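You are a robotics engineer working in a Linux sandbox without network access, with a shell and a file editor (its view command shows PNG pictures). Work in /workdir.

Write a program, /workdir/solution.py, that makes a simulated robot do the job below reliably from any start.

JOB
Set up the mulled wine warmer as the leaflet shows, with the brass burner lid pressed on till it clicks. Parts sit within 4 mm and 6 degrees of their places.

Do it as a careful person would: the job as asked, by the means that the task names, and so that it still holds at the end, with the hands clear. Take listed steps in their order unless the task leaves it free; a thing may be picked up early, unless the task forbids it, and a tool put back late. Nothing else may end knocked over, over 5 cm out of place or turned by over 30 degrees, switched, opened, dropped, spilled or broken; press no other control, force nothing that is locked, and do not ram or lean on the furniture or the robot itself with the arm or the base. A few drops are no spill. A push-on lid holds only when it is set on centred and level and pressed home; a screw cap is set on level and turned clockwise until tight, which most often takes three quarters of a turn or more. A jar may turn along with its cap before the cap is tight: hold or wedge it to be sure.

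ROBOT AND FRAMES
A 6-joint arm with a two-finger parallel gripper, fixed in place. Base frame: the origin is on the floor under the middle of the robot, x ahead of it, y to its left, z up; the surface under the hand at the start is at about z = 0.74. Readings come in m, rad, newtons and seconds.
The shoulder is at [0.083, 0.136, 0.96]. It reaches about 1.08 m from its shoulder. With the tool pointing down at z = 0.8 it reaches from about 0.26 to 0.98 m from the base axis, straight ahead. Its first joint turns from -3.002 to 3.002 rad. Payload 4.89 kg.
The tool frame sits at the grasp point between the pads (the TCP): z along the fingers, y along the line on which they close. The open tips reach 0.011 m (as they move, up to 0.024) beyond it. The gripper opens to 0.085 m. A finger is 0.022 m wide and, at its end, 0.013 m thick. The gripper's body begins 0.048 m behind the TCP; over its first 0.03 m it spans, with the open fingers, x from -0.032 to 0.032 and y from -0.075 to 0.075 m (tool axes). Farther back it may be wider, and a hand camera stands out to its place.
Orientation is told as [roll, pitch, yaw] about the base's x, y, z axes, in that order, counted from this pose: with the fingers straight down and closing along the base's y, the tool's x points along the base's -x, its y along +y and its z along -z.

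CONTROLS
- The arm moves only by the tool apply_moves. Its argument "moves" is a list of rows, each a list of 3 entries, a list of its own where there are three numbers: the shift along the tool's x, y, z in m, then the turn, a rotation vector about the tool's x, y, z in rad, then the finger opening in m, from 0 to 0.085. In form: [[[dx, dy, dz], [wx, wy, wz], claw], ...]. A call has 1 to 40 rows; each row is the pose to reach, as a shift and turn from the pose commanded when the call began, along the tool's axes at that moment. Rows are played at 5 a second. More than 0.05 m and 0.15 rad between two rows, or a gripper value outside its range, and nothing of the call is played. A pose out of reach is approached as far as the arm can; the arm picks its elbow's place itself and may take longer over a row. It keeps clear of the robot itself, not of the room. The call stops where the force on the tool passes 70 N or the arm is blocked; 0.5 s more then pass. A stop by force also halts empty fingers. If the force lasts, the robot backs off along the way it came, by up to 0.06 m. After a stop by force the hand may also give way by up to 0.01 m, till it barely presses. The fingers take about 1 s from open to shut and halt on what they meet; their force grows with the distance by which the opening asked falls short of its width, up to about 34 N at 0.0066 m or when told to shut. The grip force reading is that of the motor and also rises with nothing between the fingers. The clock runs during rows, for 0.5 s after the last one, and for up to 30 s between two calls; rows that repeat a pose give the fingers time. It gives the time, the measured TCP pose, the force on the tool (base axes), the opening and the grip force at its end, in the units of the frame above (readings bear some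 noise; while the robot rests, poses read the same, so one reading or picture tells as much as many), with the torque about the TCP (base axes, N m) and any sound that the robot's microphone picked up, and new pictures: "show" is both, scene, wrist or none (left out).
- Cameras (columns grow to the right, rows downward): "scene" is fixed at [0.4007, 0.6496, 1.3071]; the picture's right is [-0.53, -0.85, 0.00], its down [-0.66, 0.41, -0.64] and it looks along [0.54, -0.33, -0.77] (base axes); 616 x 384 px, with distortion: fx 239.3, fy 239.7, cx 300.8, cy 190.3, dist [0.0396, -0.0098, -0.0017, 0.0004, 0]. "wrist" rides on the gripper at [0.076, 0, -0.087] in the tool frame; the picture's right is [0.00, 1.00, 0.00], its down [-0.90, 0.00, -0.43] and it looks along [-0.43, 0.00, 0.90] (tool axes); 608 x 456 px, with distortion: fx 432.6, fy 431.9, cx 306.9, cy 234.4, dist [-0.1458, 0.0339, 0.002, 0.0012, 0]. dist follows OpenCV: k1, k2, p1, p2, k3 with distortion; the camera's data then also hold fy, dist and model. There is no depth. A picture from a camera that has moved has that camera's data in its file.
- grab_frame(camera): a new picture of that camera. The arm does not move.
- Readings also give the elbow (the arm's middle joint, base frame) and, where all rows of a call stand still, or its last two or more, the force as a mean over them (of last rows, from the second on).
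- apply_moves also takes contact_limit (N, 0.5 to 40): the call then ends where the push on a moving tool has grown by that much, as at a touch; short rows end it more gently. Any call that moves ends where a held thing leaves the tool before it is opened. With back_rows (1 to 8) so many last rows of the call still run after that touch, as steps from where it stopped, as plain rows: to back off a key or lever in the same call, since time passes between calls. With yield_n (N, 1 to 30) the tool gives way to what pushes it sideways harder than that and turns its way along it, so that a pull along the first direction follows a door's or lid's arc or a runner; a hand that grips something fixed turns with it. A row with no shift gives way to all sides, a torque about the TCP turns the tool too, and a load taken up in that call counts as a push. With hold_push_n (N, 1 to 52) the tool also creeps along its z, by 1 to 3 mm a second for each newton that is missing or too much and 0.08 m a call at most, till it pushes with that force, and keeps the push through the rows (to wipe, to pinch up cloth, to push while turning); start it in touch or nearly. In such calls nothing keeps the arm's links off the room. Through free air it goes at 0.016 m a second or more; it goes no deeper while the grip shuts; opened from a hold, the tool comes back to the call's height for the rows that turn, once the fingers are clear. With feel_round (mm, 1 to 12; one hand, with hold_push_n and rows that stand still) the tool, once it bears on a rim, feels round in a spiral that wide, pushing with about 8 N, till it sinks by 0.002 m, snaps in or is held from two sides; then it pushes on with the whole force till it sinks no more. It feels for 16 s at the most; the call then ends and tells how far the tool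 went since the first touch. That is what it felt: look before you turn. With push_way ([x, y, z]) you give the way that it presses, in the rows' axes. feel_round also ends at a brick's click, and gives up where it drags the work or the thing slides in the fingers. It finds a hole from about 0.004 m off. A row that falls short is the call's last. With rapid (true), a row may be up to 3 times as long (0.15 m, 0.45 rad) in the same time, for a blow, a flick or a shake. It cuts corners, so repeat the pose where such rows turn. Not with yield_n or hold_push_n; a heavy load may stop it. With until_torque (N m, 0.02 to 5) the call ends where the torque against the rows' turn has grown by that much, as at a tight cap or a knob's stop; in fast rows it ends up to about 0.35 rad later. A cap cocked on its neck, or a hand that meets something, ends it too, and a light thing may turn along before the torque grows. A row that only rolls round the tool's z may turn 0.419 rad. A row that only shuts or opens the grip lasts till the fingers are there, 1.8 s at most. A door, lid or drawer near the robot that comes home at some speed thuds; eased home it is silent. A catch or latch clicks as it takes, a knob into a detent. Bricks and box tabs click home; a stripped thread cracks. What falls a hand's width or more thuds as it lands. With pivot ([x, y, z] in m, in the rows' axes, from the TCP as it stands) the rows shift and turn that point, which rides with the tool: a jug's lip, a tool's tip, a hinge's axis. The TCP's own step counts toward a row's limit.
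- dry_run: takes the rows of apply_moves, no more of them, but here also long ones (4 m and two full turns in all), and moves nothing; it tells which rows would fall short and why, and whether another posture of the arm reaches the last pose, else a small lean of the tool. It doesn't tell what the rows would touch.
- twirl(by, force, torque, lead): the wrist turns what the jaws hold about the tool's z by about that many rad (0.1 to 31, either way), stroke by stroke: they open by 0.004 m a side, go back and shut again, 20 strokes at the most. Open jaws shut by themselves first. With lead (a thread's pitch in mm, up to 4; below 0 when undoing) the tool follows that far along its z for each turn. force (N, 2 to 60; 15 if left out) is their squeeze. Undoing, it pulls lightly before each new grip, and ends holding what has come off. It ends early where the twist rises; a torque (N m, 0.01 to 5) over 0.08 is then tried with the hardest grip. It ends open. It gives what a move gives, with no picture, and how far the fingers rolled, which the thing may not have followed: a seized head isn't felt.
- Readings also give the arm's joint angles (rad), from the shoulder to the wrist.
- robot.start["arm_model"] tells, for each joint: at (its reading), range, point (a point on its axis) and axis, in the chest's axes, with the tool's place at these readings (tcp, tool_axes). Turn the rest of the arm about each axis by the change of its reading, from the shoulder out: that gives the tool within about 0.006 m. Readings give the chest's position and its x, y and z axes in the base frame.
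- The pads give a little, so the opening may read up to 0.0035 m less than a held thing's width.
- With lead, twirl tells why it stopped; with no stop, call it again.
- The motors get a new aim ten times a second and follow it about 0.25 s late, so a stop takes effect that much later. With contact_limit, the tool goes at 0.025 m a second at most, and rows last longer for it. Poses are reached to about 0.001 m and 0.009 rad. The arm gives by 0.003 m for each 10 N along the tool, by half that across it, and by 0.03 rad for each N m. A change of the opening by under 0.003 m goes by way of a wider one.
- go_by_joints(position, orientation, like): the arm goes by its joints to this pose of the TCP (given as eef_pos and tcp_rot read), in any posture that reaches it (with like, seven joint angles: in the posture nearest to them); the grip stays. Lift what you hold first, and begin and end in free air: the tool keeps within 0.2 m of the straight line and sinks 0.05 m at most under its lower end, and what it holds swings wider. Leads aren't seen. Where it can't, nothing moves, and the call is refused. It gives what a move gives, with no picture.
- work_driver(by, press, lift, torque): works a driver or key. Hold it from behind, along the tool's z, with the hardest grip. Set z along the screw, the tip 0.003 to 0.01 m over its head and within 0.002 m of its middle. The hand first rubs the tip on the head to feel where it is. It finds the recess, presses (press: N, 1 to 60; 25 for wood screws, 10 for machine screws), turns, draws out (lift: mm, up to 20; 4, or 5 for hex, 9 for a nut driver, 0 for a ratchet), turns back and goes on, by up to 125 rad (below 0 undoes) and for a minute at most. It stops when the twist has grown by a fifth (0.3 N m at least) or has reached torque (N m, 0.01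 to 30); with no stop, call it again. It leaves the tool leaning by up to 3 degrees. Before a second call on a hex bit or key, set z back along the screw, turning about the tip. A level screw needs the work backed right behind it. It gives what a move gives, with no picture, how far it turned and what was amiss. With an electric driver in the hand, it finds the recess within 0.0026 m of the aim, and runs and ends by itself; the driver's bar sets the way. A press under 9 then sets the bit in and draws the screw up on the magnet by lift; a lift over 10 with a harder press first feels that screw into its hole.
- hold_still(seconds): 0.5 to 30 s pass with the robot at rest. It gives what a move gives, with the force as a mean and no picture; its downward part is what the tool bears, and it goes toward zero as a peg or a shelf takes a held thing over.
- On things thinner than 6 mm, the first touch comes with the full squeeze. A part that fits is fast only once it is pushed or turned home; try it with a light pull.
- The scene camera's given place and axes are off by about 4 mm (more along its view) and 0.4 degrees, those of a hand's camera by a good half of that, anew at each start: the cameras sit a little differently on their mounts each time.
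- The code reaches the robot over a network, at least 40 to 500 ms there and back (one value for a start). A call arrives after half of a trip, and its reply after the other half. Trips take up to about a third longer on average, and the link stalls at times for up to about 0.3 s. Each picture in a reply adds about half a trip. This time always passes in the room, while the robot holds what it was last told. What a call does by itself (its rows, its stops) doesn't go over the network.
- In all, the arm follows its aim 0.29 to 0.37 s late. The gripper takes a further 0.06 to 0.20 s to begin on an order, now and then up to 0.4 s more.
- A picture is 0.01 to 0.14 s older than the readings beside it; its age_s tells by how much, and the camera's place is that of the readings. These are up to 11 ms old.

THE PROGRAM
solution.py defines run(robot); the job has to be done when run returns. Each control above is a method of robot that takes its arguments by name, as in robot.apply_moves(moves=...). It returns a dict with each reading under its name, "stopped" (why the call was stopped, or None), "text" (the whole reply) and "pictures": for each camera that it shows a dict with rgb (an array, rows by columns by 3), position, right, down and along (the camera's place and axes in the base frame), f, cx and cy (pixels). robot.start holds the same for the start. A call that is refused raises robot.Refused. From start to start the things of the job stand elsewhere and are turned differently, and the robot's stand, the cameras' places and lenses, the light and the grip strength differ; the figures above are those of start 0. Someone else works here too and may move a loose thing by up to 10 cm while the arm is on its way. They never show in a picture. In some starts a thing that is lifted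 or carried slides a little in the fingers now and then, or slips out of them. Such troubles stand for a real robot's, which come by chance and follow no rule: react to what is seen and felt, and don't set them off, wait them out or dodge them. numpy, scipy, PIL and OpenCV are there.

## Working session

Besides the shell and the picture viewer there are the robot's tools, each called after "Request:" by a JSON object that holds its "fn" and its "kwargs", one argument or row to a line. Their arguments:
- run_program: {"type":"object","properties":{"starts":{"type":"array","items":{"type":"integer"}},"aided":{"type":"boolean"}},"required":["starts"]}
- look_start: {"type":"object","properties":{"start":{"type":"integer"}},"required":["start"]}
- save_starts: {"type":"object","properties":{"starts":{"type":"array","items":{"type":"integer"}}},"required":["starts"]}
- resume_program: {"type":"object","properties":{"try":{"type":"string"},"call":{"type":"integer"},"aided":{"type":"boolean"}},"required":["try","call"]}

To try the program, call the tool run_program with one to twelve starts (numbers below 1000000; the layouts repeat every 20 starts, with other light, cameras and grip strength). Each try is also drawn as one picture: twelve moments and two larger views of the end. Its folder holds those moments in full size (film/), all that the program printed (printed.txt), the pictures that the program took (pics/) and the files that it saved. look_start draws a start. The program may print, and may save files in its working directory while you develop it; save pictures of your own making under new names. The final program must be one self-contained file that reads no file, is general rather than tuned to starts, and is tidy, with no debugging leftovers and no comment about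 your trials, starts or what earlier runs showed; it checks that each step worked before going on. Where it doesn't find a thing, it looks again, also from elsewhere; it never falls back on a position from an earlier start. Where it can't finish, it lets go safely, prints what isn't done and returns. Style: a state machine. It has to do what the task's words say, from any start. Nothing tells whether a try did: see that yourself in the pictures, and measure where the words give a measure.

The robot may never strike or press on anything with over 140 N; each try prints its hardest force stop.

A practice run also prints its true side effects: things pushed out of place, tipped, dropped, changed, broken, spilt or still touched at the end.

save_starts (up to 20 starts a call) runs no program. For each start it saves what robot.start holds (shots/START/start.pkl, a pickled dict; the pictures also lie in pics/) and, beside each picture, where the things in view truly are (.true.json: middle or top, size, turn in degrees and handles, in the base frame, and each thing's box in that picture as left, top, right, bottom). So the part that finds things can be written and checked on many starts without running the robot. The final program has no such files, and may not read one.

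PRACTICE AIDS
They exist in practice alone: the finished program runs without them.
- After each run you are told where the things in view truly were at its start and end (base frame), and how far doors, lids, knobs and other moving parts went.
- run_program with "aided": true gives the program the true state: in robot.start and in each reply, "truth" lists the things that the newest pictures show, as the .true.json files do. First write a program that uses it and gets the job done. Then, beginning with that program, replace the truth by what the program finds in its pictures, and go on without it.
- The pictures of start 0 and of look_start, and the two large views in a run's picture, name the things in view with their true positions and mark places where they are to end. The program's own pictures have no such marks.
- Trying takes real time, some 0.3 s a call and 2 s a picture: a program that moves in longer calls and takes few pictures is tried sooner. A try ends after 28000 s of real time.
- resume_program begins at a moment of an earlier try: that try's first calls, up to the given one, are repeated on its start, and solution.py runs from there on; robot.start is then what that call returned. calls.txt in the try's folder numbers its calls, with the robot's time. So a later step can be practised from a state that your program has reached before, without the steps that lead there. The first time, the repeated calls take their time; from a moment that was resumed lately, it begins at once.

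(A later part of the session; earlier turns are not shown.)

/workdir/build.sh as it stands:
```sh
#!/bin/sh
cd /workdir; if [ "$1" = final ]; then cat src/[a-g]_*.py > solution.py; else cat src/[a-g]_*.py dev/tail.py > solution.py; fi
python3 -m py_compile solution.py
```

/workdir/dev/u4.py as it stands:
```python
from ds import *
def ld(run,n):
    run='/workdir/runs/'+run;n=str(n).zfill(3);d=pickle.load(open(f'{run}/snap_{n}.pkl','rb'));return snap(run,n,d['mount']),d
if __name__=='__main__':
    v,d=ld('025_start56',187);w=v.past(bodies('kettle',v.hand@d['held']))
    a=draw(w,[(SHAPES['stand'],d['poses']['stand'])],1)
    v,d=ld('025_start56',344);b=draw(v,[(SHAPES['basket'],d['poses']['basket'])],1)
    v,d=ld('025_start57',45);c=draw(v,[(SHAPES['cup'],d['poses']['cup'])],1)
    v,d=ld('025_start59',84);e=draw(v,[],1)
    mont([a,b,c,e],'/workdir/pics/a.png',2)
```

```bash
cd /workdir; sed -n 1,330p src/g_job.py
```

```text
# ---------------------------------------------------------------- the job

HIGH = 1.16             # from here the hand surveys the table
FAR, NEAR = 0.19, 0.065  # from this far back the hand looks at a part before it grasps it
WIDE, NARROW = 0.024, 0.009  # how much wider than a part the fingers open to take it
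LOOSE = 0.014           # and to leave it


class Trouble(Exception):
    """A step went wrong; the machine goes on in the given state."""

    def __init__(self, what, state):
        super().__init__(what)
        self.state = state


class Job:
    """The state machine. Each state is a method that returns the next state."""

    TROUBLES = 12       # for each step

    def __init__(self, robot):
        self.robot = robot
        self.arm = Arm(robot)
        self.mount = np.zeros(6)
        self.poses = {}         # where things were seen last
        self.built = []         # the parts that are in their places
        self.held = None        # the held part's pose in the tool's frame
        self.past_load = None   # a view in that frame, less what the part hides
        self.hand = None        # the pose that the hand is making for
        self.target = None      # and that for the held part
        self.before = None      # a view of the warmer without the part
        self.area = None        # the outline of what is known to be table
        self.failed = []        # poses of the hand that were tried for this part in vain
        self.mistaken = []      # sightings of it that a closer look didn't bear out
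        self.reviewed = False   # whether the warmer was checked since
        self.troubles = 0

    @property
    def step(self):
        return STEPS[len(self.built)]

    @property
    def anchor(self):
        """The largest thing in sight that tells where the warmer is."""
        return "kettle" if "kettle" in self.built else "stand"

    def run(self, state):
        while state:
            try:
                state = state()
            except (Trouble, self.robot.Refused) as trouble:
                print(f"{trouble}.")
                self.troubles += 1
                state = getattr(trouble, "state", self.back_off) if self.troubles <= self.TROUBLES else self.give_up

    # ------------------------------------------------------------ moving

    def room(self, *left_out):
        return Room({name: pose for name, pose in self.poses.items() if name not in left_out})

    def load(self):
        return [] if self.held is None else bodies(self.step.part, self.held)

    def outside(self, point):
        """How far a point lies beyond what is known to be table."""
        return 0.0 if self.area is None else max(0.0, -cv2.pointPolygonTest(self.area, tuple(point[:2]), True))

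    def exposure(self, hand):
        """How far the hand or the wrist is out where there may be a wall."""
        return max(max(0.0, self.outside(point) - 0.08) * (apart(point, ARM_AXIS) > 0.45)
                   for point in (place(hand), wrist_joints(hand)[0]))

    def moved_freely(self, done):
        """Checks a move through free air."""
        if self.held is not None and not self.arm.holds:
            self.held = None
            raise Trouble(f"The {self.step.part} slipped out of the fingers", self.recover)
        if not done:
            raise Trouble("The arm didn't get where it was sent", self.back_off)

    def route(self, start, goal, via=()):
        """An empty hand keeps its height; a load is carried low."""
        corners, pieces = [start, *via, within_reach(goal)], fingers(max(self.arm.claw, self.arm.opening))
        if self.held is None:
            return self.room().route(corners, pieces, max(start[2, 3], goal[2, 3], 1.12 * ("leaflet" not in self.poses)))
        return self.room(self.step.part).route(corners, pieces + self.load(), TABLE)

    def best_route(self, goal):
        """A load goes round things rather than over them, where that is the safer way."""
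        start = self.arm.aim
        if self.held is None or apart(place(start), place(goal)) < 0.15:
            return self.route(start, goal)
        line, aside = path(start, goal), heading(bearing(place(goal) - place(start)) + np.pi / 2)
        vias = [shifted(line[len(line) * k // 3], by * aside) for k in (1, 2) for by in (-0.14, -0.07, 0.07, 0.14)]
        vias = [[]] + [[via] for via in vias if self.outside(place(via)) < 0.02 and reachable(via)]
        return min((self.route(start, goal, via) for via in vias), key=lambda poses: risk(poses, self.held))

    def travel(self, goal):
        """Goes to a pose over what stands about; where the arm can't, it comes back the way it went."""
        arm, start = self.arm, self.arm.aim
        poses = self.best_route(goal)
        done = arm.play(poses, **(dict(contact_limit=15) if self.exposure(goal) > 0.02 else {}))
        if not done and (self.held is None or arm.holds):
            reached = np.argmin([np.abs(pose - arm.aim).max() for pose in poses])
            arm.play(through(arm.aim, poses[:reached][::-1] + [start]))
            self.failed.append(self.hand)
        self.moved_freely(done)

    def placing_hand(self, rise=0.0):
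        return shifted(self.target @ inverse(self.held), rise * UP)

    def lower(self, entry):
        """Lines the part up over its target and lowers it till it bears; gives how high it stayed."""
        self.moved_freely(self.arm.land(self.placing_hand(entry)))
        self.arm.lift(-entry - 0.006, 0.0012, contact_limit=self.step.touch)
        self.moved_freely(True)
        return self.arm.pose[2, 3] - self.placing_hand()[2, 3]

    def let_go(self):
        self.poses[self.step.part] = self.target
        self.held = None
        self.arm.grip(self.arm.opening + LOOSE)

    def set_aside(self):
        """Leaves the part on the table, as nearly upright as the hold allows."""
        self.target = self.choose_spot()
        self.hand = self.placing_hand()
        self.gauge_hold(self.look_from(self.placing_hand(0.04)))
        self.moved_freely(self.arm.move(self.placing_hand(0.014), 0.013))
        if not on_table(self.step.shape, self.target):
            self.moved_freely(self.arm.move(self.placing_hand(), 0.003))
        elif self.lower(0.01) > 0.008:
            self.arm.lift(0.03)
            raise Trouble(f"The {self.step.part} met something on the table", self.put_down)
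        self.let_go()
        self.moved_freely(self.arm.move(within_reach(backed(self.arm.aim, 0.1)), 0.015))

    # ------------------------------------------------------------ seeing

    def look(self):
        picture = self.robot.grab_frame(camera="wrist")["pictures"]["wrist"]
        return View(picture, self.mount, self.arm.pose, self.arm.opening)

    def look_from(self, goal):
        self.travel(goal)
        return self.look()

    @staticmethod
    def lookouts(middle, turns, lean=0.22):
        """Poses from which the camera looks all round a point."""
        point = middle * min(1.0, 0.6 / apart(middle, 0 * UP))
        return [hand_at([*point[:2], HIGH], bearing(point) + np.radians(by), lean) for by in turns]

    def lookout_toward(self, spot):
        """A pose for a better look at a doubtful spot, which stays near the stand."""
        middle = place(self.poses["stand"])
        way = bearing(spot - middle)
        point = middle + heading(way) * np.clip(apart(spot, middle) - 0.12, 0.0, 0.32)
        return hand_at([*point[:2], 1.08], way)

    def over_stand(self, z=1.09):
        """Two poses of the hand over the stand, its camera clear of the forks."""
        middle = place(self.poses["stand"])
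        yaw = arm_bearing(middle)
        yaw += wrap(yaw_of(self.poses["stand"]) + np.pi / 2 - yaw, np.pi)
        return [hand_at([*middle[:2], z], yaw + by) for by in (0.0, -np.sign(yaw - arm_bearing(middle)) * 2.0)]

    def free_for(self, name):
        """Tells of places on the table whether a thing could stand there."""
        def allowed(spots):
            free = apart(spots, ARM_AXIS) < 1.15
            if "stand" in self.poses:
                free &= apart(spots, place(self.poses["stand"])) < 0.75
            for other, pose in self.poses.items():
                x, y, _ = np.moveaxis(apply(inverse(pose), spots), -1, 0)
                if other == "leaflet":
                    free &= (other == name) | (y < 0) | (abs(x + 0.134) > 0.22)
                elif other != name and name != "stand":
                    free &= np.hypot(x, y) > 0.035
            return free
        return allowed

    def find(self, name, views):
        toward = place(self.poses["stand"]) if name == "leaflet" else None
        return best_of(sightings_in(views, SHAPES[name], self.free_for(name), toward=toward), SURE + 0.05)

    def seek(self, name, views, lookouts):
        """Finds a standing thing in the views, or else from one lookout after another."""
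        lookouts, doubted = list(lookouts), []
        while True:
            found = self.find(name, views)
            if found and found.score >= SURE:
                self.poses[name] = found.pose
                return True
            if found and found.score > HINT and len(doubted) < 4 and "stand" in self.poses \
                    and all(apart(place(found.pose), spot) > 0.02 for spot in doubted):
                doubted.append(place(found.pose))
                views = [self.look_from(self.lookout_toward(doubted[-1]))]
            elif lookouts:
                views = [self.look_from(lookouts.pop(0))]
            else:
                return False

    def fallen(self, views, spot, reach):
        """Sightings of the part near a spot, any way up, first on the table and then on the warmer."""
        step, middle, free = self.step, place(self.poses["stand"]), self.free_for(self.step.part)
        known = [body for name, pose in self.poses.items() for body in bodies(name, pose)]
        searches = [([view.past(known) for view in views], lambda spots: free(spots) & (apart(spots, spot) < reach), 0.0)]
        if reach < 0.2 and apart(spot, middle) < reach + 0.14:
            heights = dict.fromkeys([round(step.level, 2), 0.01, *(0.08, 0.15) * ("kettle" in self.built)])
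            searches += [(views, lambda spots: apart(spots, middle) < 0.14, height) for height in heights]
        for (seen_in, allowed, height), tilt in product(searches, (0.0, *step.shape.tipped)):
            if tilt < 2 or height < 0.02 or height > 0.1:
                for found in sightings_in(seen_in, step.shape, allowed, tilt, TABLE + height,
                                          PERCHED if height else ON_TABLE):
                    if self.is_new(found):
                        yield found

    def is_new(self, found):
        """Whether a sighting is neither a look of the warmer itself nor a known mistake."""
        step = self.step
        if self.before and not on_table(step.shape, found.pose) \
                and agreement(self.before, step.shape, found.pose, True)[0] > found.score - 0.25:
            return False
        return all(travelled(step.part, found.pose, pose) > 0.008 for pose in self.mistaken)

    def identify(self, views, spot, reach):
        """The best sighting of the part near a spot; where none is certain, it may be leaning on something."""
        sightings = []
        for found in self.fallen(views, spot, reach):
            if found.score >= CERTAIN:
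                return found
            sightings.append(found)
        sightings.sort(key=lambda found: -found.score)
        askew = (tilted for found in sightings[:3] for tilted in sightings_askew(views, self.step.shape, found.pose))
        tilted = best_of(filter(self.is_new, askew), CERTAIN)
        return tilted if tilted and tilted.score > sightings[0].score + 0.08 else best_of(sightings, 0.0)

    def examine(self, spot, reach):
        """Looks closely at a spot from two sides; tells whether the part was found there."""
        middle, room = place(self.poses["stand"]), self.room()
        if apart(spot, middle) < 0.14:
            hands = self.over_stand()
        else:
            hands = []
            for yaw in bearing(spot - [*self.area.mean((0, 1)), 0.0]) + np.array([-0.7, 0.7]):
                point = spot - heading(yaw) * max(0.03, self.outside(spot))
                hands.append(max((within_reach(hand_at([*point[:2], z], yaw)) for z in (0.96, 1.01, 1.06, 1.11)),
                                 key=lambda hand: min(room.gap(hand, fingers(OPEN)), 0.05)))
        found = self.identify([self.look_from(hand) for hand in hands], spot, reach)
        if found and found.score >= SEEN:
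            self.poses[self.step.part] = found.pose
        return self.step.part in self.poses

    def in_place(self, pose, enough):
        """Looks from above whether the part sits level in its seat, near this pose."""
        step = self.step
        views = map(self.look_from, self.over_stand(max(0.96, pose[2, 3] + step.pinch[0] + 0.15)))
        found = best_of((settle(step.shape, pose, [view], ON_TABLE, (8, 5, 3, 2, 2)) for view in views), SURE)
        if found.score < enough or travelled(step.part, self.seat_pose(), found.pose) > 0.004:
            return False
        self.poses[step.part] = found.pose
        return True

    def follow(self, view, earlier=()):
        """Finds the part afresh in a near view; tells whether it is still where it was."""
        name, shape = self.step.part, self.step.shape
        found = best_of(sightings_near(view, shape, self.poses[name], freedom(shape, self.poses[name])), SURE)
        if found.score < SEEN:
            found = best_of([found, *sightings_askew([view, *earlier], shape, self.poses[name])], CERTAIN)
        if found.score < SEEN:
            self.failed.append(self.hand)
            self.mistaken += [self.poses[name]] * (not on_table(shape, self.poses[name]))
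            raise Trouble(f"The {name} isn't where it was", self.search)
        slack = 0.012 if not earlier else 0.003 if on_table(shape, found.pose) else 0.007
        stayed = travelled(name, self.poses[name], found.pose) < slack
        if stayed:
            found = settle(shape, found.pose, [view, *earlier], freedom(shape, found.pose))
        self.poses[name] = found.pose
        return stayed

    def gauge_hold(self, view):
        """Looks whether the part has slid, swung or turned between the fingers."""
        name, shape, near = self.step.part, self.step.shape, view.from_hand()
        if name == "kettle":
            self.held = after_swing(near, shape, self.held)
        else:
            self.held = after_slide(near, shape, self.held, -view.hand[2, :3])
        if shape.period:
            self.held = after_spin(near, shape, self.held)
        self.poses[name] = view.hand @ self.held
        self.past_load = near.past(self.load())

    def look_past_load(self, name):
        """A view of a thing from a point that is low and on the way to the seat."""
        view, points = self.past_load, apply(self.poses[name], SHAPES[name].corners)
        here, over, room = self.arm.aim, self.placing_hand(self.step.entry + 0.02), self.room(self.step.part)
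        rated = []
        for shift in box(*[np.arange(-5, 6) * 0.04] * 2, (0.0, 0.04, 0.09, 0.15)):
            hand = shifted(over, shift)
            if reachable(hand) and self.outside(place(hand @ self.held)) < 0.03:
                seen = view.index(view.project(points, hand @ view.pose))[2].mean()
                way = apart(place(here), place(hand)) + np.linalg.norm(shift)
                rated.append((2 * max(0.0, 0.5 - seen) + 0.5 * way + shift[2], hand))
        roomy = (pair for pair in sorted(rated, key=lambda pair: pair[0])
                 if room.gap(pair[1], fingers(self.arm.opening) + self.load()) > BERTH)

        def cost(pair):
            return pair[0] + 10 * risk(self.route(here, pair[1]) + self.route(pair[1], over), self.held)
        view = self.look_from(min(islice(roomy, 10), key=cost, default=(0.0, shifted(over, 0.15 * UP)))[1])
        self.gauge_hold(view)
        return view.past(bodies(self.step.part, self.poses[self.step.part]))

    # ------------------------------------------------------------ choosing

    def choose_grasp(self):
        """The hand's pose at the part, and how wide it opens: less where room is scarce."""
        step, pose, room = self.step, self.poses[self.step.part], self.room(self.step.part)
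        best = (np.inf, None)
        for (hand, cost), spare in product(step.grasps(pose), (WIDE, NARROW)):
            above, claw = backed(hand, NEAR), step.width(pose) + spare
            cost += self.doubt(hand) + 20 * self.exposure(above) + 0.8 * (spare == NARROW)
            if cost + awkwardness(above, 1.0) < best[0] and reachable(hand) and reachable(above):
                load = bodies(step.part, inverse(hand) @ pose)
                coming = [within_reach(backed(hand, by)) for by in (0.0, 0.02, 0.045, 0.075, 0.11, 0.15, FAR)]
                leaving = [within_reach(shifted(backed(hand, 0.045), z * UP)) for z in (0.0, 0.04, 0.08, 0.12)]
                gap = min([room.gap(pose, fingers(claw)) for pose in coming]
                          + [room.gap(pose, fingers(claw) + load) for pose in leaving])
                if gap > 0.001 and cost + awkwardness(above, gap) < best[0]:
```

```bash
cd /workdir; sed -n 331,620p src/g_job.py
```

```text
                    best = (cost + awkwardness(above, gap), (hand, claw))
        if best[1] is None:
            raise Trouble(f"There is no room to grasp the {step.part}", self.search)
        return best[1]

    def doubt(self, hand):
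        """How often a pose like this one has failed."""
        return sum(np.abs(hand - other).max() < 0.2 for other in self.failed if other is not None)

    def seat_pose(self):
        """Where the part belongs: on the middle of its base, turned like the stand."""
        stand = self.poses["stand"]
        x, y, _ = apply(inverse(stand), place(self.poses[self.step.base]))
        return stand @ rigid([x, 0.0 if self.step.part == "cradle" else y, self.step.level])

    def choose_turn(self):
        """The part on its seat, turned so as to leave the hand most room."""
        step, loose = self.step, fingers(self.arm.opening + LOOSE)
        around, under = self.room(step.part, *self.built), self.room(step.part)
        best = (np.inf, None)
        for yaw in step.turns:
            target = self.seat_pose() @ level(0 * UP, yaw)
            hand = target @ inverse(self.held)
            gap = min(under.gap(hand, [KNUCKLES]), *(around.gap(shifted(hand, z * UP), loose) for z in (0, 0.04, 0.08)))
            upright = step.part != "lid" or lean_of(hand) < 0.1
            if gap > 0.004 and upright and reachable(hand) and awkwardness(hand, gap) < best[0]:
                best = (awkwardness(hand, gap), target)
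        if best[1] is None:
            raise Trouble(f"The {step.part} needs another hold", self.put_down)
        return best[1]

    def choose_spot(self):
        """The part on a free spot of the table, near by, where it is easy to grasp anew."""
        step, room, here = self.step, self.room(self.step.part), self.arm.aim
        spots = [spot for spot in grid(0.5, 0.05) + place(self.poses["stand"]) * [1, 1, 0] if not self.outside(spot)]
        best = (np.inf, None)
        for rank, rest in enumerate(step.rests(self.held)):
            holds = [rest @ inverse(self.held)]
            if is_tipped(rest) and on_table(step.shape, rest):
                holds.append(min(step.grasps(rest), key=lambda grasp: grasp[1], default=holds)[0])
            for spot, yaw in product(spots, np.arange(12) * np.pi / 6):
                target, hands = level(spot, yaw) @ rest, [level(spot, yaw) @ hold for hold in holds]
                cost = 3 * rank + apart(spot, place(here)) + 0.1 * abs(wrist_roll(hands[0]) - wrist_roll(here))
                hands += [backed(hand, 0.1) for hand in hands]
                if cost < best[0] and all(map(reachable, hands)):
                    cost += self.doubt(hands[0]) + max(20 * self.exposure(hand) + 10 * max(0.0, stretch(hand) - 0.85)
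                                                       for hand in hands)
                    if cost < best[0]:
                        gap = min(room.gap(hands[0], self.load()), *(room.gap(hand, fingers(OPEN)) for hand in hands))
                        cost += awkwardness(hands[0], gap - 0.025)
                        if gap > 0.005 and cost < best[0]:
                            best = (cost, target)
        if best[1] is None:
            raise Trouble(f"There is no room to put the {step.part} down", self.back_off)
        return best[1]

    # ------------------------------------------------------------ states

    def get_ready(self):
        self.arm.unfold()
        return self.survey

    def survey(self):
        """Finds the stand, gauges the hand's camera on it, and finds all the rest."""
        self.poses.clear()
        scene = View(self.robot.grab_frame(camera="scene")["pictures"]["scene"])
        if not self.seek("stand", [scene], self.lookouts(place(self.arm.pose), (0, 60, 120, -60, -120))):
            raise Trouble("The stand wasn't found", self.survey)
        middle = place(self.poses["stand"])
        views = [self.look_from(pose) for pose in self.lookouts(middle, (70, 20, -30, -80, -130))]
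        found = best_of((found for view in views[1:] if (found := self.find("stand", [view]))), CERTAIN)
        if not found or found.score < SEEN:
            raise Trouble("The stand isn't where it seemed to be", self.survey)
        self.poses["stand"], = fit([(SHAPES["stand"], found.pose, views)], ON_TABLE, (9, 6, 4, 3, 2), self.mount)
        middle = place(self.poses["stand"])
        more = self.lookouts(middle, (-100, -50, 0, 50, 100, 150), 0.4) + self.lookouts(middle, (150, 50, -50, -150), 0)
        for name in ("leaflet", "kettle", "cup", "lid", "basket", "loaf", "cradle"):
            self.seek(name, views, more)
        near = [self.look_from(hand_at([*middle[:2], 1.0], bearing(middle) + by)) for by in (-1.6, 1.4)]
        stand, = fit([(SHAPES["stand"], self.poses["stand"], views + near)], ON_TABLE, (5, 4, 3, 2, 2), self.mount)
        if min(agreement(view, SHAPES["stand"], stand)[0] for view in near) < SURE:
            raise Trouble("The stand has moved", self.survey)
        self.poses["stand"] = stand
        self.area = cv2.convexHull(np.float32([place(pose)[:2] for pose in self.poses.values()]))
        return self.begin

    def begin(self):
        """Starts on a step."""
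        self.failed, self.mistaken, self.reviewed, self.troubles = [], [], False, 0
        self.before = self.look_from(self.over_stand()[0])
        return self.approach

    def search(self):
        """Looks for the part where it was last, then all over the table."""
        name, middle = self.step.part, place(self.poses["stand"])
        last = self.poses.pop(name, None)
        self.arm.claw = OPEN
        if not any(self.examine(*spot) for spot in self.likely_spots(middle if last is None else place(last))):
            self.mistaken.clear()
            self.troubles += 3
            raise Trouble(f"The {name} wasn't found", self.search)
        if name != "lid" and travelled(name, self.seat_pose(), self.poses[name]) < 0.008 and self.in_place(self.seat_pose(), SURE):
            return self.accept
        return self.review if on_table(self.step.shape, self.poses[name]) and not self.reviewed else self.approach

    def likely_spots(self, last):
        """Spots to be examined, each with how far around it; the hand looks about for them as they are needed."""
        middle, doubted = place(self.poses["stand"]), []
        yield last, 0.16
        for lookout in self.lookouts(middle, (-30, -80, 20, -130, 70, 120)) + self.lookouts(middle, (180, 60, -60), 0):
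            for found in sorted(self.fallen([self.look_from(lookout)], middle, 0.75), key=lambda found: -found.score)[:2]:
                spot = place(found.pose)
                if found.score > HINT + self.outside(spot) and all(apart(spot, other) > 0.06 for other in doubted):
                    doubted.append(spot)
                    yield spot, 0.08
        yield middle, 0.16

    def review(self):
        """After a mishap, looks whether the warmer has shifted and whether its topmost part is still in place."""
        views = [self.look_from(hand) for hand in self.over_stand()]
        shape, pose = SHAPES[self.anchor], self.poses[self.anchor]
        found = best_of((found for view in views for found in sightings_near(view, shape, pose, ON_TABLE)), SURE)
        found = settle(shape, found.pose, views)
        if found.score >= SEEN and travelled(self.anchor, pose, found.pose) > 0.0015:
            for name in ["stand", *self.built]:
                self.poses[name] = found.pose @ inverse(pose) @ self.poses[name]
        if self.built:
            top = self.built.pop()
            if not self.in_place(self.poses[top], SEEN):
                self.before = None
                raise Trouble(f"The {top} is out of its place", self.search)
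            self.built.append(top)
        self.reviewed = True
        return self.approach

    def approach(self):
        """Brings the open hand just over the part, checking twice where the part is."""
        step = self.step
        if step.part not in self.poses:
            return self.search
        self.arm.claw = OPEN
        self.hand, claw = self.choose_grasp()
        view = self.look_from(backed(self.hand, FAR))
        if not self.realign(view):
            raise Trouble(f"The {step.part} has moved", self.approach)
        self.arm.claw = claw
        self.moved_freely(self.arm.move(backed(self.hand, NEAR)))
        if not self.realign(self.look(), [view]):
            raise Trouble(f"The {step.part} has moved", self.approach)
        return self.grasp

    def realign(self, view, earlier=()):
        """Takes the grasp along with the part; a round part's spin tells nothing."""
        before = self.poses[self.step.part]
        stayed = self.follow(view, earlier)
        after = self.poses[self.step.part]
        if not self.step.shape.period:
            after = after @ level(0 * UP, yaw_of(inverse(after) @ before))
        self.hand = after @ inverse(before) @ self.hand
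        return stayed

    def grasp(self):
        """Lowers the fingers round the part, shuts them gently and lifts it a little."""
        step, arm, pose, claw = self.step, self.arm, self.poses[self.step.part], self.arm.claw
        if not arm.land(self.hand, step=0.005, contact_limit=5):
            self.failed.append(self.hand)
            raise Trouble(f"The fingers didn't get round the {step.part}", self.back_off)
        found = settle(step.shape, pose, [self.look()], freedom(step.shape, pose), (8, 5, 3, 2))
        if found.score < 0.35 or travelled(step.part, pose, found.pose) > 0.004:
            raise Trouble(f"The {step.part} isn't between the fingers", self.back_off)
        arm.grip(step.width(pose) - step.squeeze)
        if not arm.holds or arm.opening > step.width(pose) + 0.003:
            arm.grip(claw)
            self.failed.append(self.hand)
            raise Trouble(f"The fingers didn't shut on the {step.part} as they should", self.back_off)
        self.held = step.squared(inverse(arm.pose) @ pose)
        self.held[1, 3] -= place(inverse(arm.pose) @ self.hand)[1]
        self.moved_freely(arm.move(backed(arm.aim, 0.045), 0.012))
        self.gauge_hold(self.look())
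        return self.carry if on_table(step.shape, pose) and not is_tipped(pose) else self.put_down

    def put_down(self):
        """Sets the part on the table, to take a better hold of it."""
        self.set_aside()
        raise Trouble(f"The {self.step.part} was set down for a new hold", self.search)

    def carry(self):
        """Carries the part to a point near its seat, and looks whether the warmer is still where it was."""
        self.target = self.choose_turn()
        name, pose = self.anchor, self.poses[self.anchor]
        view = self.look_past_load(name)
        found, = fit([(SHAPES[name], pose, [view])], IN_PLACE)
        if (agreement(view, SHAPES[name], found)[0] < HINT or travelled(name, pose, found) > 0.003) and not self.reviewed:
            raise Trouble(f"The {name} isn't where it was", self.put_down)
        return self.seat

    def seat(self):
        """Lowers the part into its seat; where it stays on the rim, tries again a little to each side."""
        step = self.step
        self.target = middle = self.choose_turn()
        self.travel(self.placing_hand(step.entry + 0.02))
        self.moved_freely(self.arm.move(self.placing_hand(step.entry + 0.004), 0.008))
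        self.arm.grip(0.0)
        for offset in step.probes:
            self.gauge_hold(self.look())
            self.target = middle @ offset
            short = self.lower(step.entry)
            if -0.0055 < short < (0.0048 if step.part == "lid" else 0.0035):
                return self.press if step.part == "lid" else self.check
            self.moved_freely(self.arm.lift(max(0.004, step.entry - short), 0.005))
        self.moved_freely(self.arm.lift(0.02))
        self.reviewed = False
        raise Trouble(f"The {step.part} didn't go into its seat", self.put_down)

    def press(self):
        """Presses the lid home till it clicks."""
        arm = self.arm
        arm.heard = ""
        arm.play([arm.aim] * 15, hold_push_n=45)
        arm.unload()
        if not arm.heard:
            arm.lift(0.03, 0.005)
            raise Trouble("The lid didn't click", self.carry)
        return self.check

    def check(self):
        """Lets go and looks whether the part sits where it belongs."""
        step, seat = self.step, self.target
        self.let_go()
        self.moved_freely(self.arm.lift(0.07))
        self.arm.claw = OPEN
        if not self.in_place(seat, SEEN) and step.part != "lid":
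            self.reviewed = False
            raise Trouble(f"The {step.part} isn't seen in its place", self.search)
        return self.accept

    def accept(self):
        self.built.append(self.step.part)
        return self.begin if len(self.built) < len(STEPS) else self.finish

    def back_off(self):
        self.arm.move(within_reach(backed(self.arm.aim, NEAR)), 0.013, contact_limit=15)
        self.moved_freely(True)
        return self.survey if self.area is None else self.approach if self.held is None else self.carry

    def recover(self):
        """Takes the hand up and away from a part that has fallen."""
        self.poses[self.step.part] = level([*place(self.arm.pose)[:2], TABLE])
        self.reviewed = False
        self.arm.grip(self.arm.opening + LOOSE)
        self.arm.move(within_reach(shifted(backed(self.arm.aim, 0.08), 0.04 * UP)), 0.02)
        return self.search

    def finish(self):
        self.arm.lift(0.02)
        print("The mulled wine warmer is set up.")

    def give_up(self):
        """Puts down what the hand holds, clears the work and tells what is left to do."""
        try:
            if self.held is not None:
                self.set_aside()
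            self.arm.lift(max(0.0, 1.05 - self.arm.aim[2, 3]), contact_limit=10)
        except (Trouble, self.robot.Refused) as trouble:
            print(f"{trouble}.")
        print("Not done: " + "; ".join(step.task for step in STEPS[len(self.built):]) + ".")


def run(robot):
    job = Job(robot)
    job.run(job.get_ready)
```

```bash
cd /workdir; sed -i 's/^INDUCE = .*/INDUCE = dict(cup=0, lid=0, kettle=0, basket=0, cradle=0, loaf=0)/' dev/tail.py; ./build.sh; cd dev; cat t3.py | head -50; cat jb.py; time python3 t3.py 0 8 2>&1 | tail -20
```

```text
from ds import *
CAL=pickle.load(open('cal.pkl','rb'))
PAN=['pan%d'%k for k in range(5)]
for run in RUNS[int(sys.argv[1]):int(sys.argv[2])]:
    m,_,T=CAL[run];V=[snap(run,n,m) for n in PAN];S=place(T['stand']);line=run[-2:];t0=time.process_time()
    def rep(n,s):
        global t0
        if s is None: return f' {n[:3]}:NONE'
        e=apart(place(s.pose),place(T[n]))*1e3;a=np.degrees(wrap(yaw_of(s.pose)-yaw_of(T[n]),SHAPES[n].period)) if SHAPES[n].period else 0
        t=time.process_time()-t0;t0+=t
        return f" {n[:3]}:{s.score:.2f},{e:.0f}{'!!' if e>12 or abs(a)>5 else ''},{t:.0f}s"
    sc=snap(run,'scene')
    line+=rep('stand',best_of(sightings_in([sc],SHAPES['stand'],lambda p:apart(p,[0,0,0])<1.1),.7))
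    known=[]
    for n in ['stand','kettle','cup','lid','basket','loaf','cradle','leaflet']:
        def ok(p):
            r=apart(p,S)<.75
            for k in known: r&=apart(p,k)>.04
            return r
        s=best_of(sightings_in(V,SHAPES[n],ok,toward=S if n=='leaflet' else None),.75)
        line+=rep(n,s)
        if s: known.append(place(s.pose))
    print(line,flush=True)
from u4 import *
import re
def job(run,n):
    v,d=ld(run,n);j=Job.__new__(Job);j.mount=d['mount'];j.poses=dict(d['poses']);j.built=list(d['built']);j.held=d['held'];j.failed=[];j.mistaken=[];j.before=None
    L=open(f'/workdir/runs/{run}/log.txt').read()
    b=[int(m) for m in re.findall(r'== begin \w+ call (\d+)',L) if int(m)<n]
    if b:
        j.before,d0=ld(run,b[-1]+2);_,d0=ld(run,b[0]+2);j.area=cv2.convexHull(np.float32([place(p)[:2] for p in d0['poses'].values()]))
    class Ar: pass
    j.arm=Ar();j.arm.aim=j.arm.pose=v.hand;j.arm.opening=j.arm.claw=d['opening']
    return j,v
def fmt(p): return f"{(place(p) * 1e3).round(1)} yaw {np.degrees(yaw_of(p)):.0f} tilt {np.degrees(tilt_of(p)):.0f}"
20 sta:1.00,2,1s sta:0.97,1,4s ket:0.87,2,3s cup:0.92,1,1s lid:0.99,1,1s bas:0.76,1,2s loa:1.00,1,2s cra:0.84,2,4s lea:0.80,8,5s
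21 sta:0.95,6,1s sta:0.99,1,3s ket:0.76,1,2s cup:0.94,0,1s lid:1.00,1,1s bas:0.75,1,2s loa:1.00,1,2s cra:0.94,1,4s lea:0.75,2,11s
22 sta:0.95,3,1s sta:0.99,1,3s ket:0.73,2,7s cup:0.91,1,1s lid:0.99,1,1s bas:0.72,2,3s loa:0.93,1,2s cra:0.55,3,9s lea:0.76,6,7s
23 sta:1.00,9,1s sta:1.00,1,4s ket:0.86,1,2s cup:0.83,1,1s lid:0.99,2,1s bas:0.76,1,2s loa:1.00,2,2s cra:0.88,1,4s lea:0.75,13!!,12s
24 sta:1.00,5,1s sta:0.99,1,4s ket:0.86,0,3s cup:0.85,1,1s lid:0.90,2,1s bas:0.66,1,3s loa:0.82,2,2s cra:0.77,1,3s lea:0.90,1,5s
26 sta:0.95,9,1s sta:1.00,1,4s ket:0.80,1,2s cup:0.93,0,1s lid:1.00,1,1s bas:0.86,1,2s loa:1.00,1,2s cra:0.84,1,3s lea:0.75,4,8s
27 sta:0.97,13!!,1s sta:0.99,0,4s ket:0.80,1,2s cup:0.92,0,1s lid:1.00,1,1s bas:0.75,1,2s loa:0.95,0,2s cra:0.87,1,3s lea:0.82,6,5s
28 sta:0.98,7,1s sta:1.00,0,2s ket:0.80,0,1s cup:0.75,1,1s lid:1.00,1,1s bas:0.82,1,1s loa:1.00,1,1s cra:0.87,1,2s lea:0.74,4,10s
real	3m26.058s
user	3m25.188s
sys	0m0.745s
```

Request:
{"fn": "run_program", "kwargs": {
  "starts": [300,301,302,303,304,305,306,307,308,309,310,311],
  "aided": true
}}

```text
start 300: the program ran to its end; ended at 551 s after 239 calls; force stops 0; side effects: none; picture: runs/026_start300/film.png
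truly, at the start (base frame, m): iron warmer stand middle [0.527, 0.148, 0.825], turned 91.0 degrees; fuel cup middle [0.633, -0.074, 0.757], turned 119.0 degrees; copper kettle middle [0.571, 0.544, 0.784], turned 140.0 degrees; spice basket middle [0.543, 0.0, 0.769], turned 68.0 degrees; sugar cradle middle [0.69, -0.226, 0.748], turned -43.0 degrees; sugar loaf middle [0.713, 0.119, 0.791], turned -86.0 degrees; brass burner lid middle [0.399, 0.03, 0.751], turned 148.0 degrees
truly, at the end (base frame, m): iron warmer stand middle [0.527, 0.148, 0.825], turned 91.0 degrees; fuel cup middle [0.526, 0.148, 0.767], turned -174.0 degrees; copper kettle middle [0.527, 0.148, 0.857], turned 91.0 degrees; spice basket middle [0.527, 0.148, 0.846], turned 131.0 degrees; sugar cradle middle [0.527, 0.148, 0.902], turned -88.0 degrees; sugar loaf middle [0.528, 0.148, 0.947], turned -88.0 degrees
The mulled wine warmer is set up.

start 301: the program ran to its end; ended at 440 s after 188 calls; force stops 0; side effects: none; picture: runs/026_start301/film.png
truly, at the start (base frame, m): iron warmer stand middle [0.675, 0.204, 0.825], turned 5.0 degrees; fuel cup middle [0.5, -0.049, 0.757], turned -176.0 degrees; copper kettle middle [0.632, 0.425, 0.784], turned -146.0 degrees; spice basket middle [0.694, -0.223, 0.769], turned 88.0 degrees; sugar cradle middle [0.73, 0.01, 0.748], turned -73.0 degrees; sugar loaf middle [0.78, -0.228, 0.791], turned 175.0 degrees; brass burner lid middle [0.615, -0.189, 0.751], turned -120.0 degrees
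truly, at the end (base frame, m): iron warmer stand middle [0.675, 0.204, 0.825], turned 5.0 degrees; fuel cup middle [0.674, 0.205, 0.767], turned -96.0 degrees; copper kettle middle [0.674, 0.205, 0.857], turned -175.0 degrees; spice basket middle [0.674, 0.204, 0.846], turned 126.0 degrees; sugar cradle middle [0.674, 0.204, 0.902], turned 5.0 degrees; sugar loaf middle [0.675, 0.203, 0.947], turned -152.0 degrees; brass burner lid middle [0.674, 0.205, 0.789], turned -41.0 degrees; leaflet middle [0.925, 0.092, 0.873], turned -87.0 degrees
The mulled wine warmer is set up.

start 302: the program ran to its end; ended at 432 s after 212 calls; force stops 0; side effects: none; picture: runs/026_start302/film.png
truly, at the start (base frame, m): iron warmer stand middle [0.461, -0.315, 0.825], turned -70.0 degrees; fuel cup middle [0.532, -0.521, 0.757], turned -125.0 degrees; copper kettle middle [0.714, -0.185, 0.784], turned 172.0 degrees; spice basket middle [0.299, -0.653, 0.769], turned -130.0 degrees; sugar cradle middle [0.43, -0.813, 0.748], turned 128.0 degrees; sugar loaf middle [0.451, -0.547, 0.791], turned -126.0 degrees; brass burner lid middle [0.349, -0.422, 0.751], turned 143.0 degrees
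truly, at the end (base frame, m): iron warmer stand middle [0.461, -0.315, 0.825], turned -70.0 degrees; copper kettle middle [0.46, -0.315, 0.857], turned 110.0 degrees; spice basket middle [0.46, -0.314, 0.846], turned -108.0 degrees; sugar cradle middle [0.462, -0.315, 0.902], turned 110.0 degrees; sugar loaf middle [0.463, -0.315, 0.947], turned -112.0 degrees
The cup has moved.
The mulled wine warmer is set up.

start 303: the program ran to its end; ended at 507 s after 229 calls; force stops 0; side effects: none; picture: runs/026_start303/film.png
truly, at the start (base frame, m): iron warmer stand middle [0.78, -0.106, 0.825], turned 23.0 degrees; fuel cup middle [0.609, -0.47, 0.757], turned -48.0 degrees; copper kettle middle [0.933, -0.202, 0.784], turned -137.0 degrees; spice basket middle [0.42, -0.52, 0.769], turned -175.0 degrees; sugar cradle middle [0.549, -0.268, 0.748], turned 54.0 degrees; sugar loaf middle [0.622, -0.58, 0.791], turned 50.0 degrees; brass burner lid middle [0.772, -0.336, 0.751], turned -82.0 degrees
truly, at the end (base frame, m): iron warmer stand middle [0.78, -0.106, 0.825], turned 23.0 degrees; fuel cup middle [0.78, -0.107, 0.767], turned -25.0 degrees; copper kettle middle [0.779, -0.106, 0.857], turned -157.0 degrees; spice basket middle [0.779, -0.107, 0.846], turned -165.0 degrees; sugar cradle middle [0.78, -0.106, 0.902], turned -157.0 degrees; sugar loaf middle [0.78, -0.107, 0.947], turned 82.0 degrees
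The kettle has moved.
The basket slipped out of the fingers.
The mulled wine warmer is set up.

start 304: the program ran to its end; ended at 509 s after 249 calls; force stops 0; side effects: none; picture: runs/026_start304/film.png
truly, at the start (base frame, m): iron warmer stand middle [0.532, -0.439, 0.825], turned -149.0 degrees; fuel cup middle [0.355, -0.4, 0.757], turned -94.0 degrees; copper kettle middle [0.718, -0.223, 0.784], turned 87.0 degrees; spice basket middle [0.204, -0.44, 0.769], turned -16.0 degrees; sugar cradle middle [0.318, -0.592, 0.748], turned -146.0 degrees; sugar loaf middle [0.533, -0.816, 0.791], turned 83.0 degrees; brass burner lid middle [0.24, -0.761, 0.751], turned 84.0 degrees
truly, at the end (base frame, m): iron warmer stand middle [0.532, -0.439, 0.825], turned -149.0 degrees; copper kettle middle [0.533, -0.439, 0.857], turned 30.0 degrees; spice basket middle [0.534, -0.439, 0.846], turned 49.0 degrees; sugar cradle middle [0.533, -0.439, 0.902], turned 30.0 degrees; sugar loaf middle [0.534, -0.438, 0.947], turned 39.0 degrees; leaflet middle [0.766, -0.647, 0.873], turned -146.0 degrees
The cup slipped out of the fingers.
The basket isn't between the fingers.
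The basket has moved.
The basket slipped out of the fingers.
The mulled wine warmer is set up.

start 305: the program ran to its end; ended at 406 s after 192 calls; force stops 0; side effects: none; picture: runs/026_start305/film.png
truly, at the start (base frame, m): iron warmer stand middle [0.291, -0.568, 0.825], turned -65.0 degrees; fuel cup middle [0.11, -0.388, 0.757], turned 154.0 degrees; copper kettle middle [0.56, -0.489, 0.784], turned -139.0 degrees; spice basket middle [0.099, -0.747, 0.769], turned 27.0 degrees; sugar cradle middle [0.025, -0.633, 0.748], turned 157.0 degrees; sugar loaf middle [-0.123, -0.765, 0.791], turned -18.0 degrees; brass burner lid middle [0.057, -0.504, 0.751], turned 77.0 degrees
truly, at the end (base frame, m): iron warmer stand middle [0.291, -0.568, 0.825], turned -65.0 degrees; copper kettle middle [0.291, -0.567, 0.857], turned -66.0 degrees; spice basket middle [0.292, -0.568, 0.846], turned 49.0 degrees; sugar cradle middle [0.291, -0.568, 0.902], turned 115.0 degrees; sugar loaf middle [0.291, -0.568, 0.947], turned 7.0 degrees
The lid isn't between the fingers.
The lid has moved.
The mulled wine warmer is set up.

start 306: the program ran to its end; ended at 400 s after 197 calls; force stops 0; side effects: none; picture: runs/026_start306/film.png
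truly, at the start (base frame, m): iron warmer stand middle [0.542, -0.333, 0.825], turned -39.0 degrees; fuel cup middle [0.386, -0.435, 0.757], turned -47.0 degrees; copper kettle middle [0.768, -0.192, 0.784], turned 66.0 degrees; spice basket middle [0.315, -0.497, 0.769], turned -136.0 degrees; sugar cradle middle [0.315, -0.627, 0.748], turned 37.0 degrees; sugar loaf middle [0.568, -0.533, 0.791], turned -27.0 degrees; brass burner lid middle [0.47, -0.658, 0.751], turned 141.0 degrees
truly, at the end (base frame, m): iron warmer stand middle [0.542, -0.333, 0.825], turned -39.0 degrees; fuel cup middle [0.541, -0.333, 0.767], turned -24.0 degrees; copper kettle middle [0.541, -0.332, 0.857], turned 141.0 degrees; spice basket middle [0.541, -0.331, 0.846], turned -108.0 degrees; sugar cradle middle [0.541, -0.333, 0.902], turned 141.0 degrees; sugar loaf middle [0.542, -0.332, 0.947], turned -13.0 degrees; brass burner lid middle [0.541, -0.333, 0.789], turned 110.0 degrees; leaflet middle [0.813, -0.535, 0.873], turned -135.0 degrees
The lid isn't between the fingers.
The lid has moved.
The mulled wine warmer is set up.

start 307: the program ran to its end; ended at 592 s after 260 calls; force stops 0; side effects: none; picture: runs/026_start307/film.png
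truly, at the start (base frame, m): iron warmer stand middle [0.599, -0.243, 0.825], turned 70.0 degrees; fuel cup middle [0.405, -0.305, 0.757], turned -53.0 degrees; copper kettle middle [0.845, -0.135, 0.784], turned 112.0 degrees; spice basket middle [0.504, -0.611, 0.769], turned -162.0 degrees; sugar cradle middle [0.603, -0.509, 0.748], turned -168.0 degrees; sugar loaf middle [0.483, -0.708, 0.791], turned 50.0 degrees; brass burner lid middle [0.263, -0.465, 0.751], turned 55.0 degrees
truly, at the end (base frame, m): iron warmer stand middle [0.6, -0.243, 0.825], turned 70.0 degrees; fuel cup middle [0.6, -0.244, 0.767], turned -55.0 degrees; copper kettle middle [0.599, -0.243, 0.857], turned 70.0 degrees; spice basket middle [0.598, -0.243, 0.846], turned -170.0 degrees; sugar cradle middle [0.601, -0.242, 0.902], turned 70.0 degrees; sugar loaf middle [0.601, -0.242, 0.947], turned 25.0 degrees; brass burner lid middle [0.6, -0.244, 0.789], turned 69.0 degrees
The cradle slipped out of the fingers.
The cradle has moved.
The loaf slipped out of the fingers.
The loaf was set down for a new hold.
The mulled wine warmer is set up.

start 308: the program ran to its end; ended at 359 s after 174 calls; force stops 0; side effects: none; picture: runs/026_start308/film.png
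truly, at the start (base frame, m): iron warmer stand middle [0.51, -0.363, 0.825], turned 142.0 degrees; fuel cup middle [0.463, -0.659, 0.757], turned 147.0 degrees; copper kettle middle [0.807, -0.331, 0.784], turned 34.0 degrees; spice basket middle [0.523, -0.727, 0.769], turned 101.0 degrees; sugar cradle middle [0.599, -0.545, 0.748], turned -105.0 degrees; sugar loaf middle [0.587, -0.775, 0.791], turned -93.0 degrees; brass burner lid middle [0.346, -0.564, 0.751], turned -138.0 degrees
truly, at the end (base frame, m): iron warmer stand middle [0.51, -0.363, 0.825], turned 142.0 degrees; copper kettle middle [0.511, -0.363, 0.857], turned -37.0 degrees; spice basket middle [0.511, -0.363, 0.846], turned 110.0 degrees; sugar cradle middle [0.512, -0.363, 0.902], turned -37.0 degrees; sugar loaf middle [0.512, -0.364, 0.947], turned -85.0 degrees
The mulled wine warmer is set up.

start 309: the program ran to its end; ended at 388 s after 178 calls; force stops 0; side effects: none; picture: runs/026_start309/film.png
truly, at the start (base frame, m): iron warmer stand middle [0.552, -0.411, 0.825], turned 126.0 degrees; fuel cup middle [0.382, -0.425, 0.757], turned -40.0 degrees; copper kettle middle [0.774, -0.317, 0.784], turned -141.0 degrees; spice basket middle [0.37, -0.85, 0.769], turned -162.0 degrees; sugar cradle middle [0.424, -0.649, 0.748], turned -118.0 degrees; sugar loaf middle [0.354, -0.572, 0.791], turned -12.0 degrees; brass burner lid middle [0.472, -0.766, 0.751], turned -36.0 degrees
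truly, at the end (base frame, m): iron warmer stand middle [0.552, -0.411, 0.825], turned 126.0 degrees; fuel cup middle [0.551, -0.411, 0.767], turned 21.0 degrees; copper kettle middle [0.551, -0.411, 0.857], turned 126.0 degrees; spice basket middle [0.551, -0.41, 0.846], turned -140.0 degrees; sugar cradle middle [0.551, -0.411, 0.902], turned -55.0 degrees; sugar loaf middle [0.55, -0.411, 0.947], turned 9.0 degrees; brass burner lid middle [0.551, -0.411, 0.789], turned -58.0 degrees; leaflet middle [0.796, -0.623, 0.873], turned -131.0 degrees
The mulled wine warmer is set up.

start 310: the program ran to its end; ended at 467 s after 227 calls; force stops 0; side effects: none; picture: runs/026_start310/film.png
truly, at the start (base frame, m): iron warmer stand middle [0.481, -0.387, 0.825], turned 129.0 degrees; fuel cup middle [0.349, -0.563, 0.757], turned 142.0 degrees; copper kettle middle [0.739, -0.286, 0.784], turned -142.0 degrees; spice basket middle [0.489, -0.581, 0.769], turned 64.0 degrees; sugar cradle middle [0.252, -0.521, 0.748], turned 46.0 degrees; sugar loaf middle [0.619, -0.522, 0.791], turned -16.0 degrees; brass burner lid middle [0.286, -0.688, 0.751], turned 9.0 degrees
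truly, at the end (base frame, m): iron warmer stand middle [0.481, -0.387, 0.825], turned 129.0 degrees; copper kettle middle [0.481, -0.387, 0.857], turned 129.0 degrees; spice basket middle [0.481, -0.387, 0.846], turned 75.0 degrees; sugar cradle middle [0.482, -0.387, 0.902], turned 128.0 degrees; sugar loaf middle [0.482, -0.387, 0.947], turned -84.0 degrees
The cup slipped out of the fingers.
The kettle slipped out of the fingers.
The mulled wine warmer is set up.

start 311: the program ran to its end; ended at 399 s after 180 calls; force stops 0; side effects: none; picture: runs/026_start311/film.png
truly, at the start (base frame, m): iron warmer stand middle [0.5, -0.247, 0.825], turned 154.0 degrees; fuel cup middle [0.709, -0.248, 0.757], turned 58.0 degrees; copper kettle middle [0.778, -0.076, 0.784], turned -2.0 degrees; spice basket middle [0.405, -0.375, 0.769], turned 105.0 degrees; sugar cradle middle [0.439, -0.617, 0.748], turned -106.0 degrees; sugar loaf middle [0.542, -0.48, 0.791], turned -33.0 degrees; brass burner lid middle [0.672, -0.343, 0.751], turned -91.0 degrees
truly, at the end (base frame, m): iron warmer stand middle [0.5, -0.247, 0.825], turned 154.0 degrees; fuel cup middle [0.5, -0.246, 0.767], turned 20.0 degrees; copper kettle middle [0.501, -0.247, 0.857], turned -27.0 degrees; spice basket middle [0.501, -0.247, 0.846], turned 122.0 degrees; sugar cradle middle [0.502, -0.247, 0.902], turned -27.0 degrees; sugar loaf middle [0.502, -0.247, 0.947], turned -16.0 degrees; brass burner lid middle [0.5, -0.246, 0.789], turned -87.0 degrees
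The mulled wine warmer is set up.
```

```bash
cd /workdir; for d in runs/026_start*; do echo $d $(grep -c "HEARD" $d/log.txt) $(grep -o "HEARD [a-z ,]*" $d/log.txt | sort | uniq -c | tr '\n' ';'); done; cat dev/dr.py; python3 dev/dr.py 026
```

```text
runs/026_start300 1 1 HEARD snap ;
runs/026_start301 1 1 HEARD snap ;
runs/026_start302 1 1 HEARD snap ;
runs/026_start303 1 1 HEARD snap ;
runs/026_start304 1 1 HEARD snap ;
runs/026_start305 1 1 HEARD snap ;
runs/026_start306 1 1 HEARD snap ;
runs/026_start307 1 1 HEARD snap ;
runs/026_start308 1 1 HEARD snap ;
runs/026_start309 1 1 HEARD snap ;
runs/026_start310 1 1 HEARD snap ;
runs/026_start311 1 1 HEARD snap ;
import sys,re,glob
for run in sorted(glob.glob('/workdir/runs/'+sys.argv[1]+'_*')):
    L=open(run+'/log.txt').read().split('\n');print('#',run.split('_')[-1]);line=None
    for l in L:
        m=re.match(r' +INDUCED (\w+) \[(.*?)\].*from stand (\d+)',l)
        if m or ('slipped out' in l):
            if line: print(line)
            line=f"  {m[1]} z{float(m[2].split()[2])-740:.0f} d{m[3]}" if m else '  REAL '+l.split()[3]
        elif line:
            if 'LANDED' in l: line+=' ->'+re.sub(r'.*foot',' foot',l)
            elif l.startswith('!!') and 'induced' not in l: line+=' ['+re.sub(r'^(The \w+|There is) ','',l[11:])[:22]+']'
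            elif 'NOTE' in l: line+=' {'+l.split('[')[0].split()[-1]+' moved}'
            elif l.startswith('== accept'): print(line,'OK');line=None
            elif l.startswith('== give_up'): print(line,'FAILED');line=None
        elif l.startswith('!!'): print('  ',l)
        elif 'Traceback' in l or 'Error' in l: print(l)
    if line: print(line,'...')
# start300
# start301
# start302
   !! TROUBLE The cup has moved
# start303
   !! TROUBLE The kettle has moved
  REAL basket -> foot 0.74 tilt 0 OK
# start304
  REAL cup -> foot 0.74 tilt 0 OK
   !! TROUBLE The basket isn't between the fingers
   !! TROUBLE The basket has moved
  REAL basket -> foot 0.74 tilt 0 OK
# start305
   !! TROUBLE The lid isn't between the fingers
   !! TROUBLE The lid has moved
# start306
   !! TROUBLE The lid isn't between the fingers
   !! TROUBLE The lid has moved
# start307
  REAL cradle -> foot 0.74 tilt 0 [has moved] OK
  REAL loaf -> foot 0.733 tilt 94 [was set down for a new] OK
# start308
# start309
# start310
  REAL cup -> foot 0.74 tilt 0 OK
  REAL kettle -> foot 0.74 tilt 0 OK
# start311
```

View /workdir/runs/026_start307/film.png

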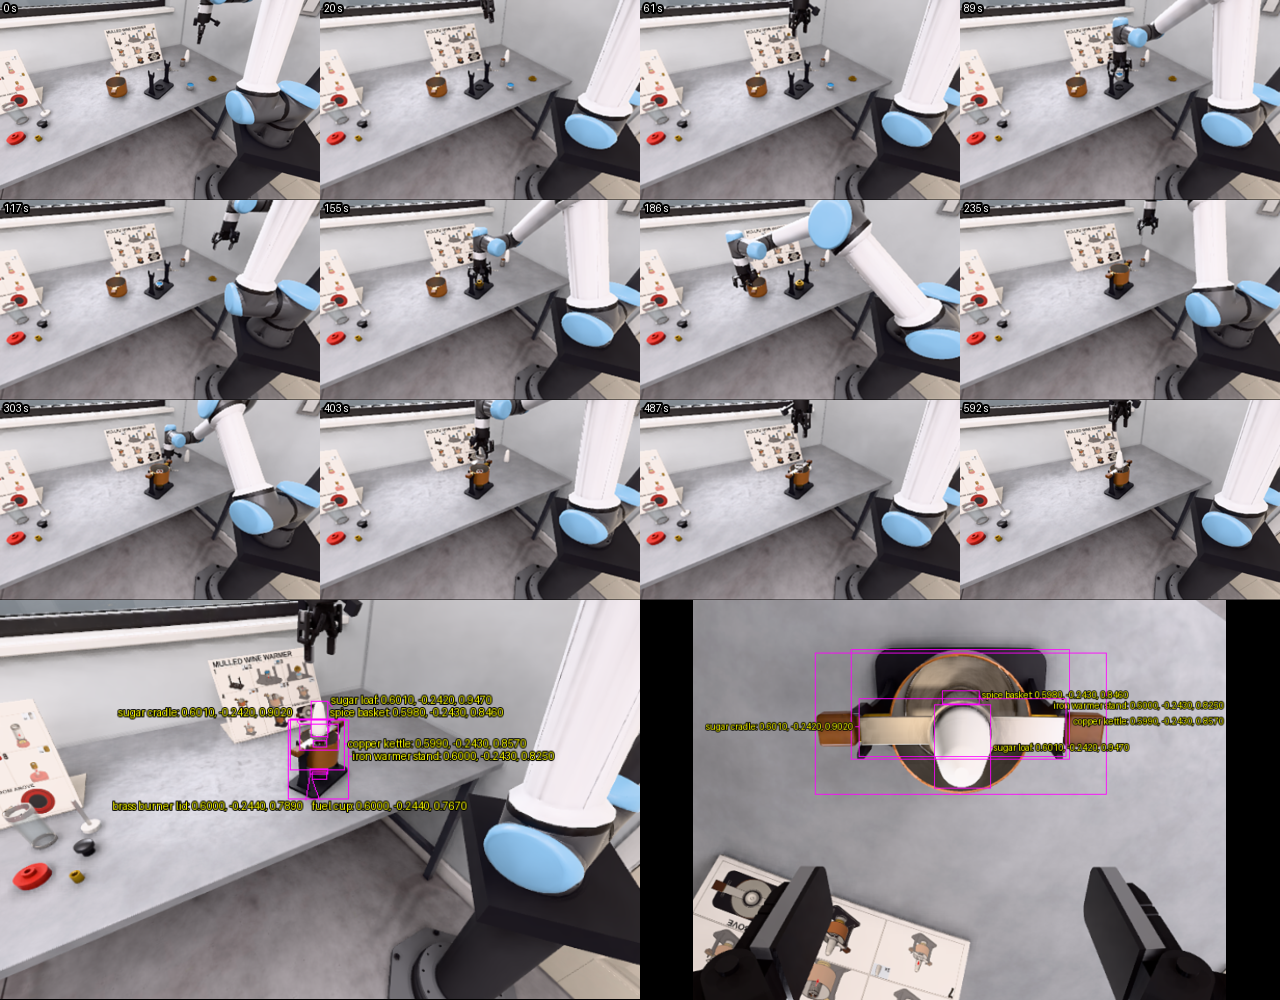

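```bash
cd /workdir; cp -r src src_v3; sed -i 's/^INDUCE = .*/INDUCE = dict(cup=1, lid=1, kettle=1, basket=1, cradle=1, loaf=1)/; s/^SALT = .*/SALT = 2/' dev/tail.py; ./build.sh
```

```text
(no output)
```

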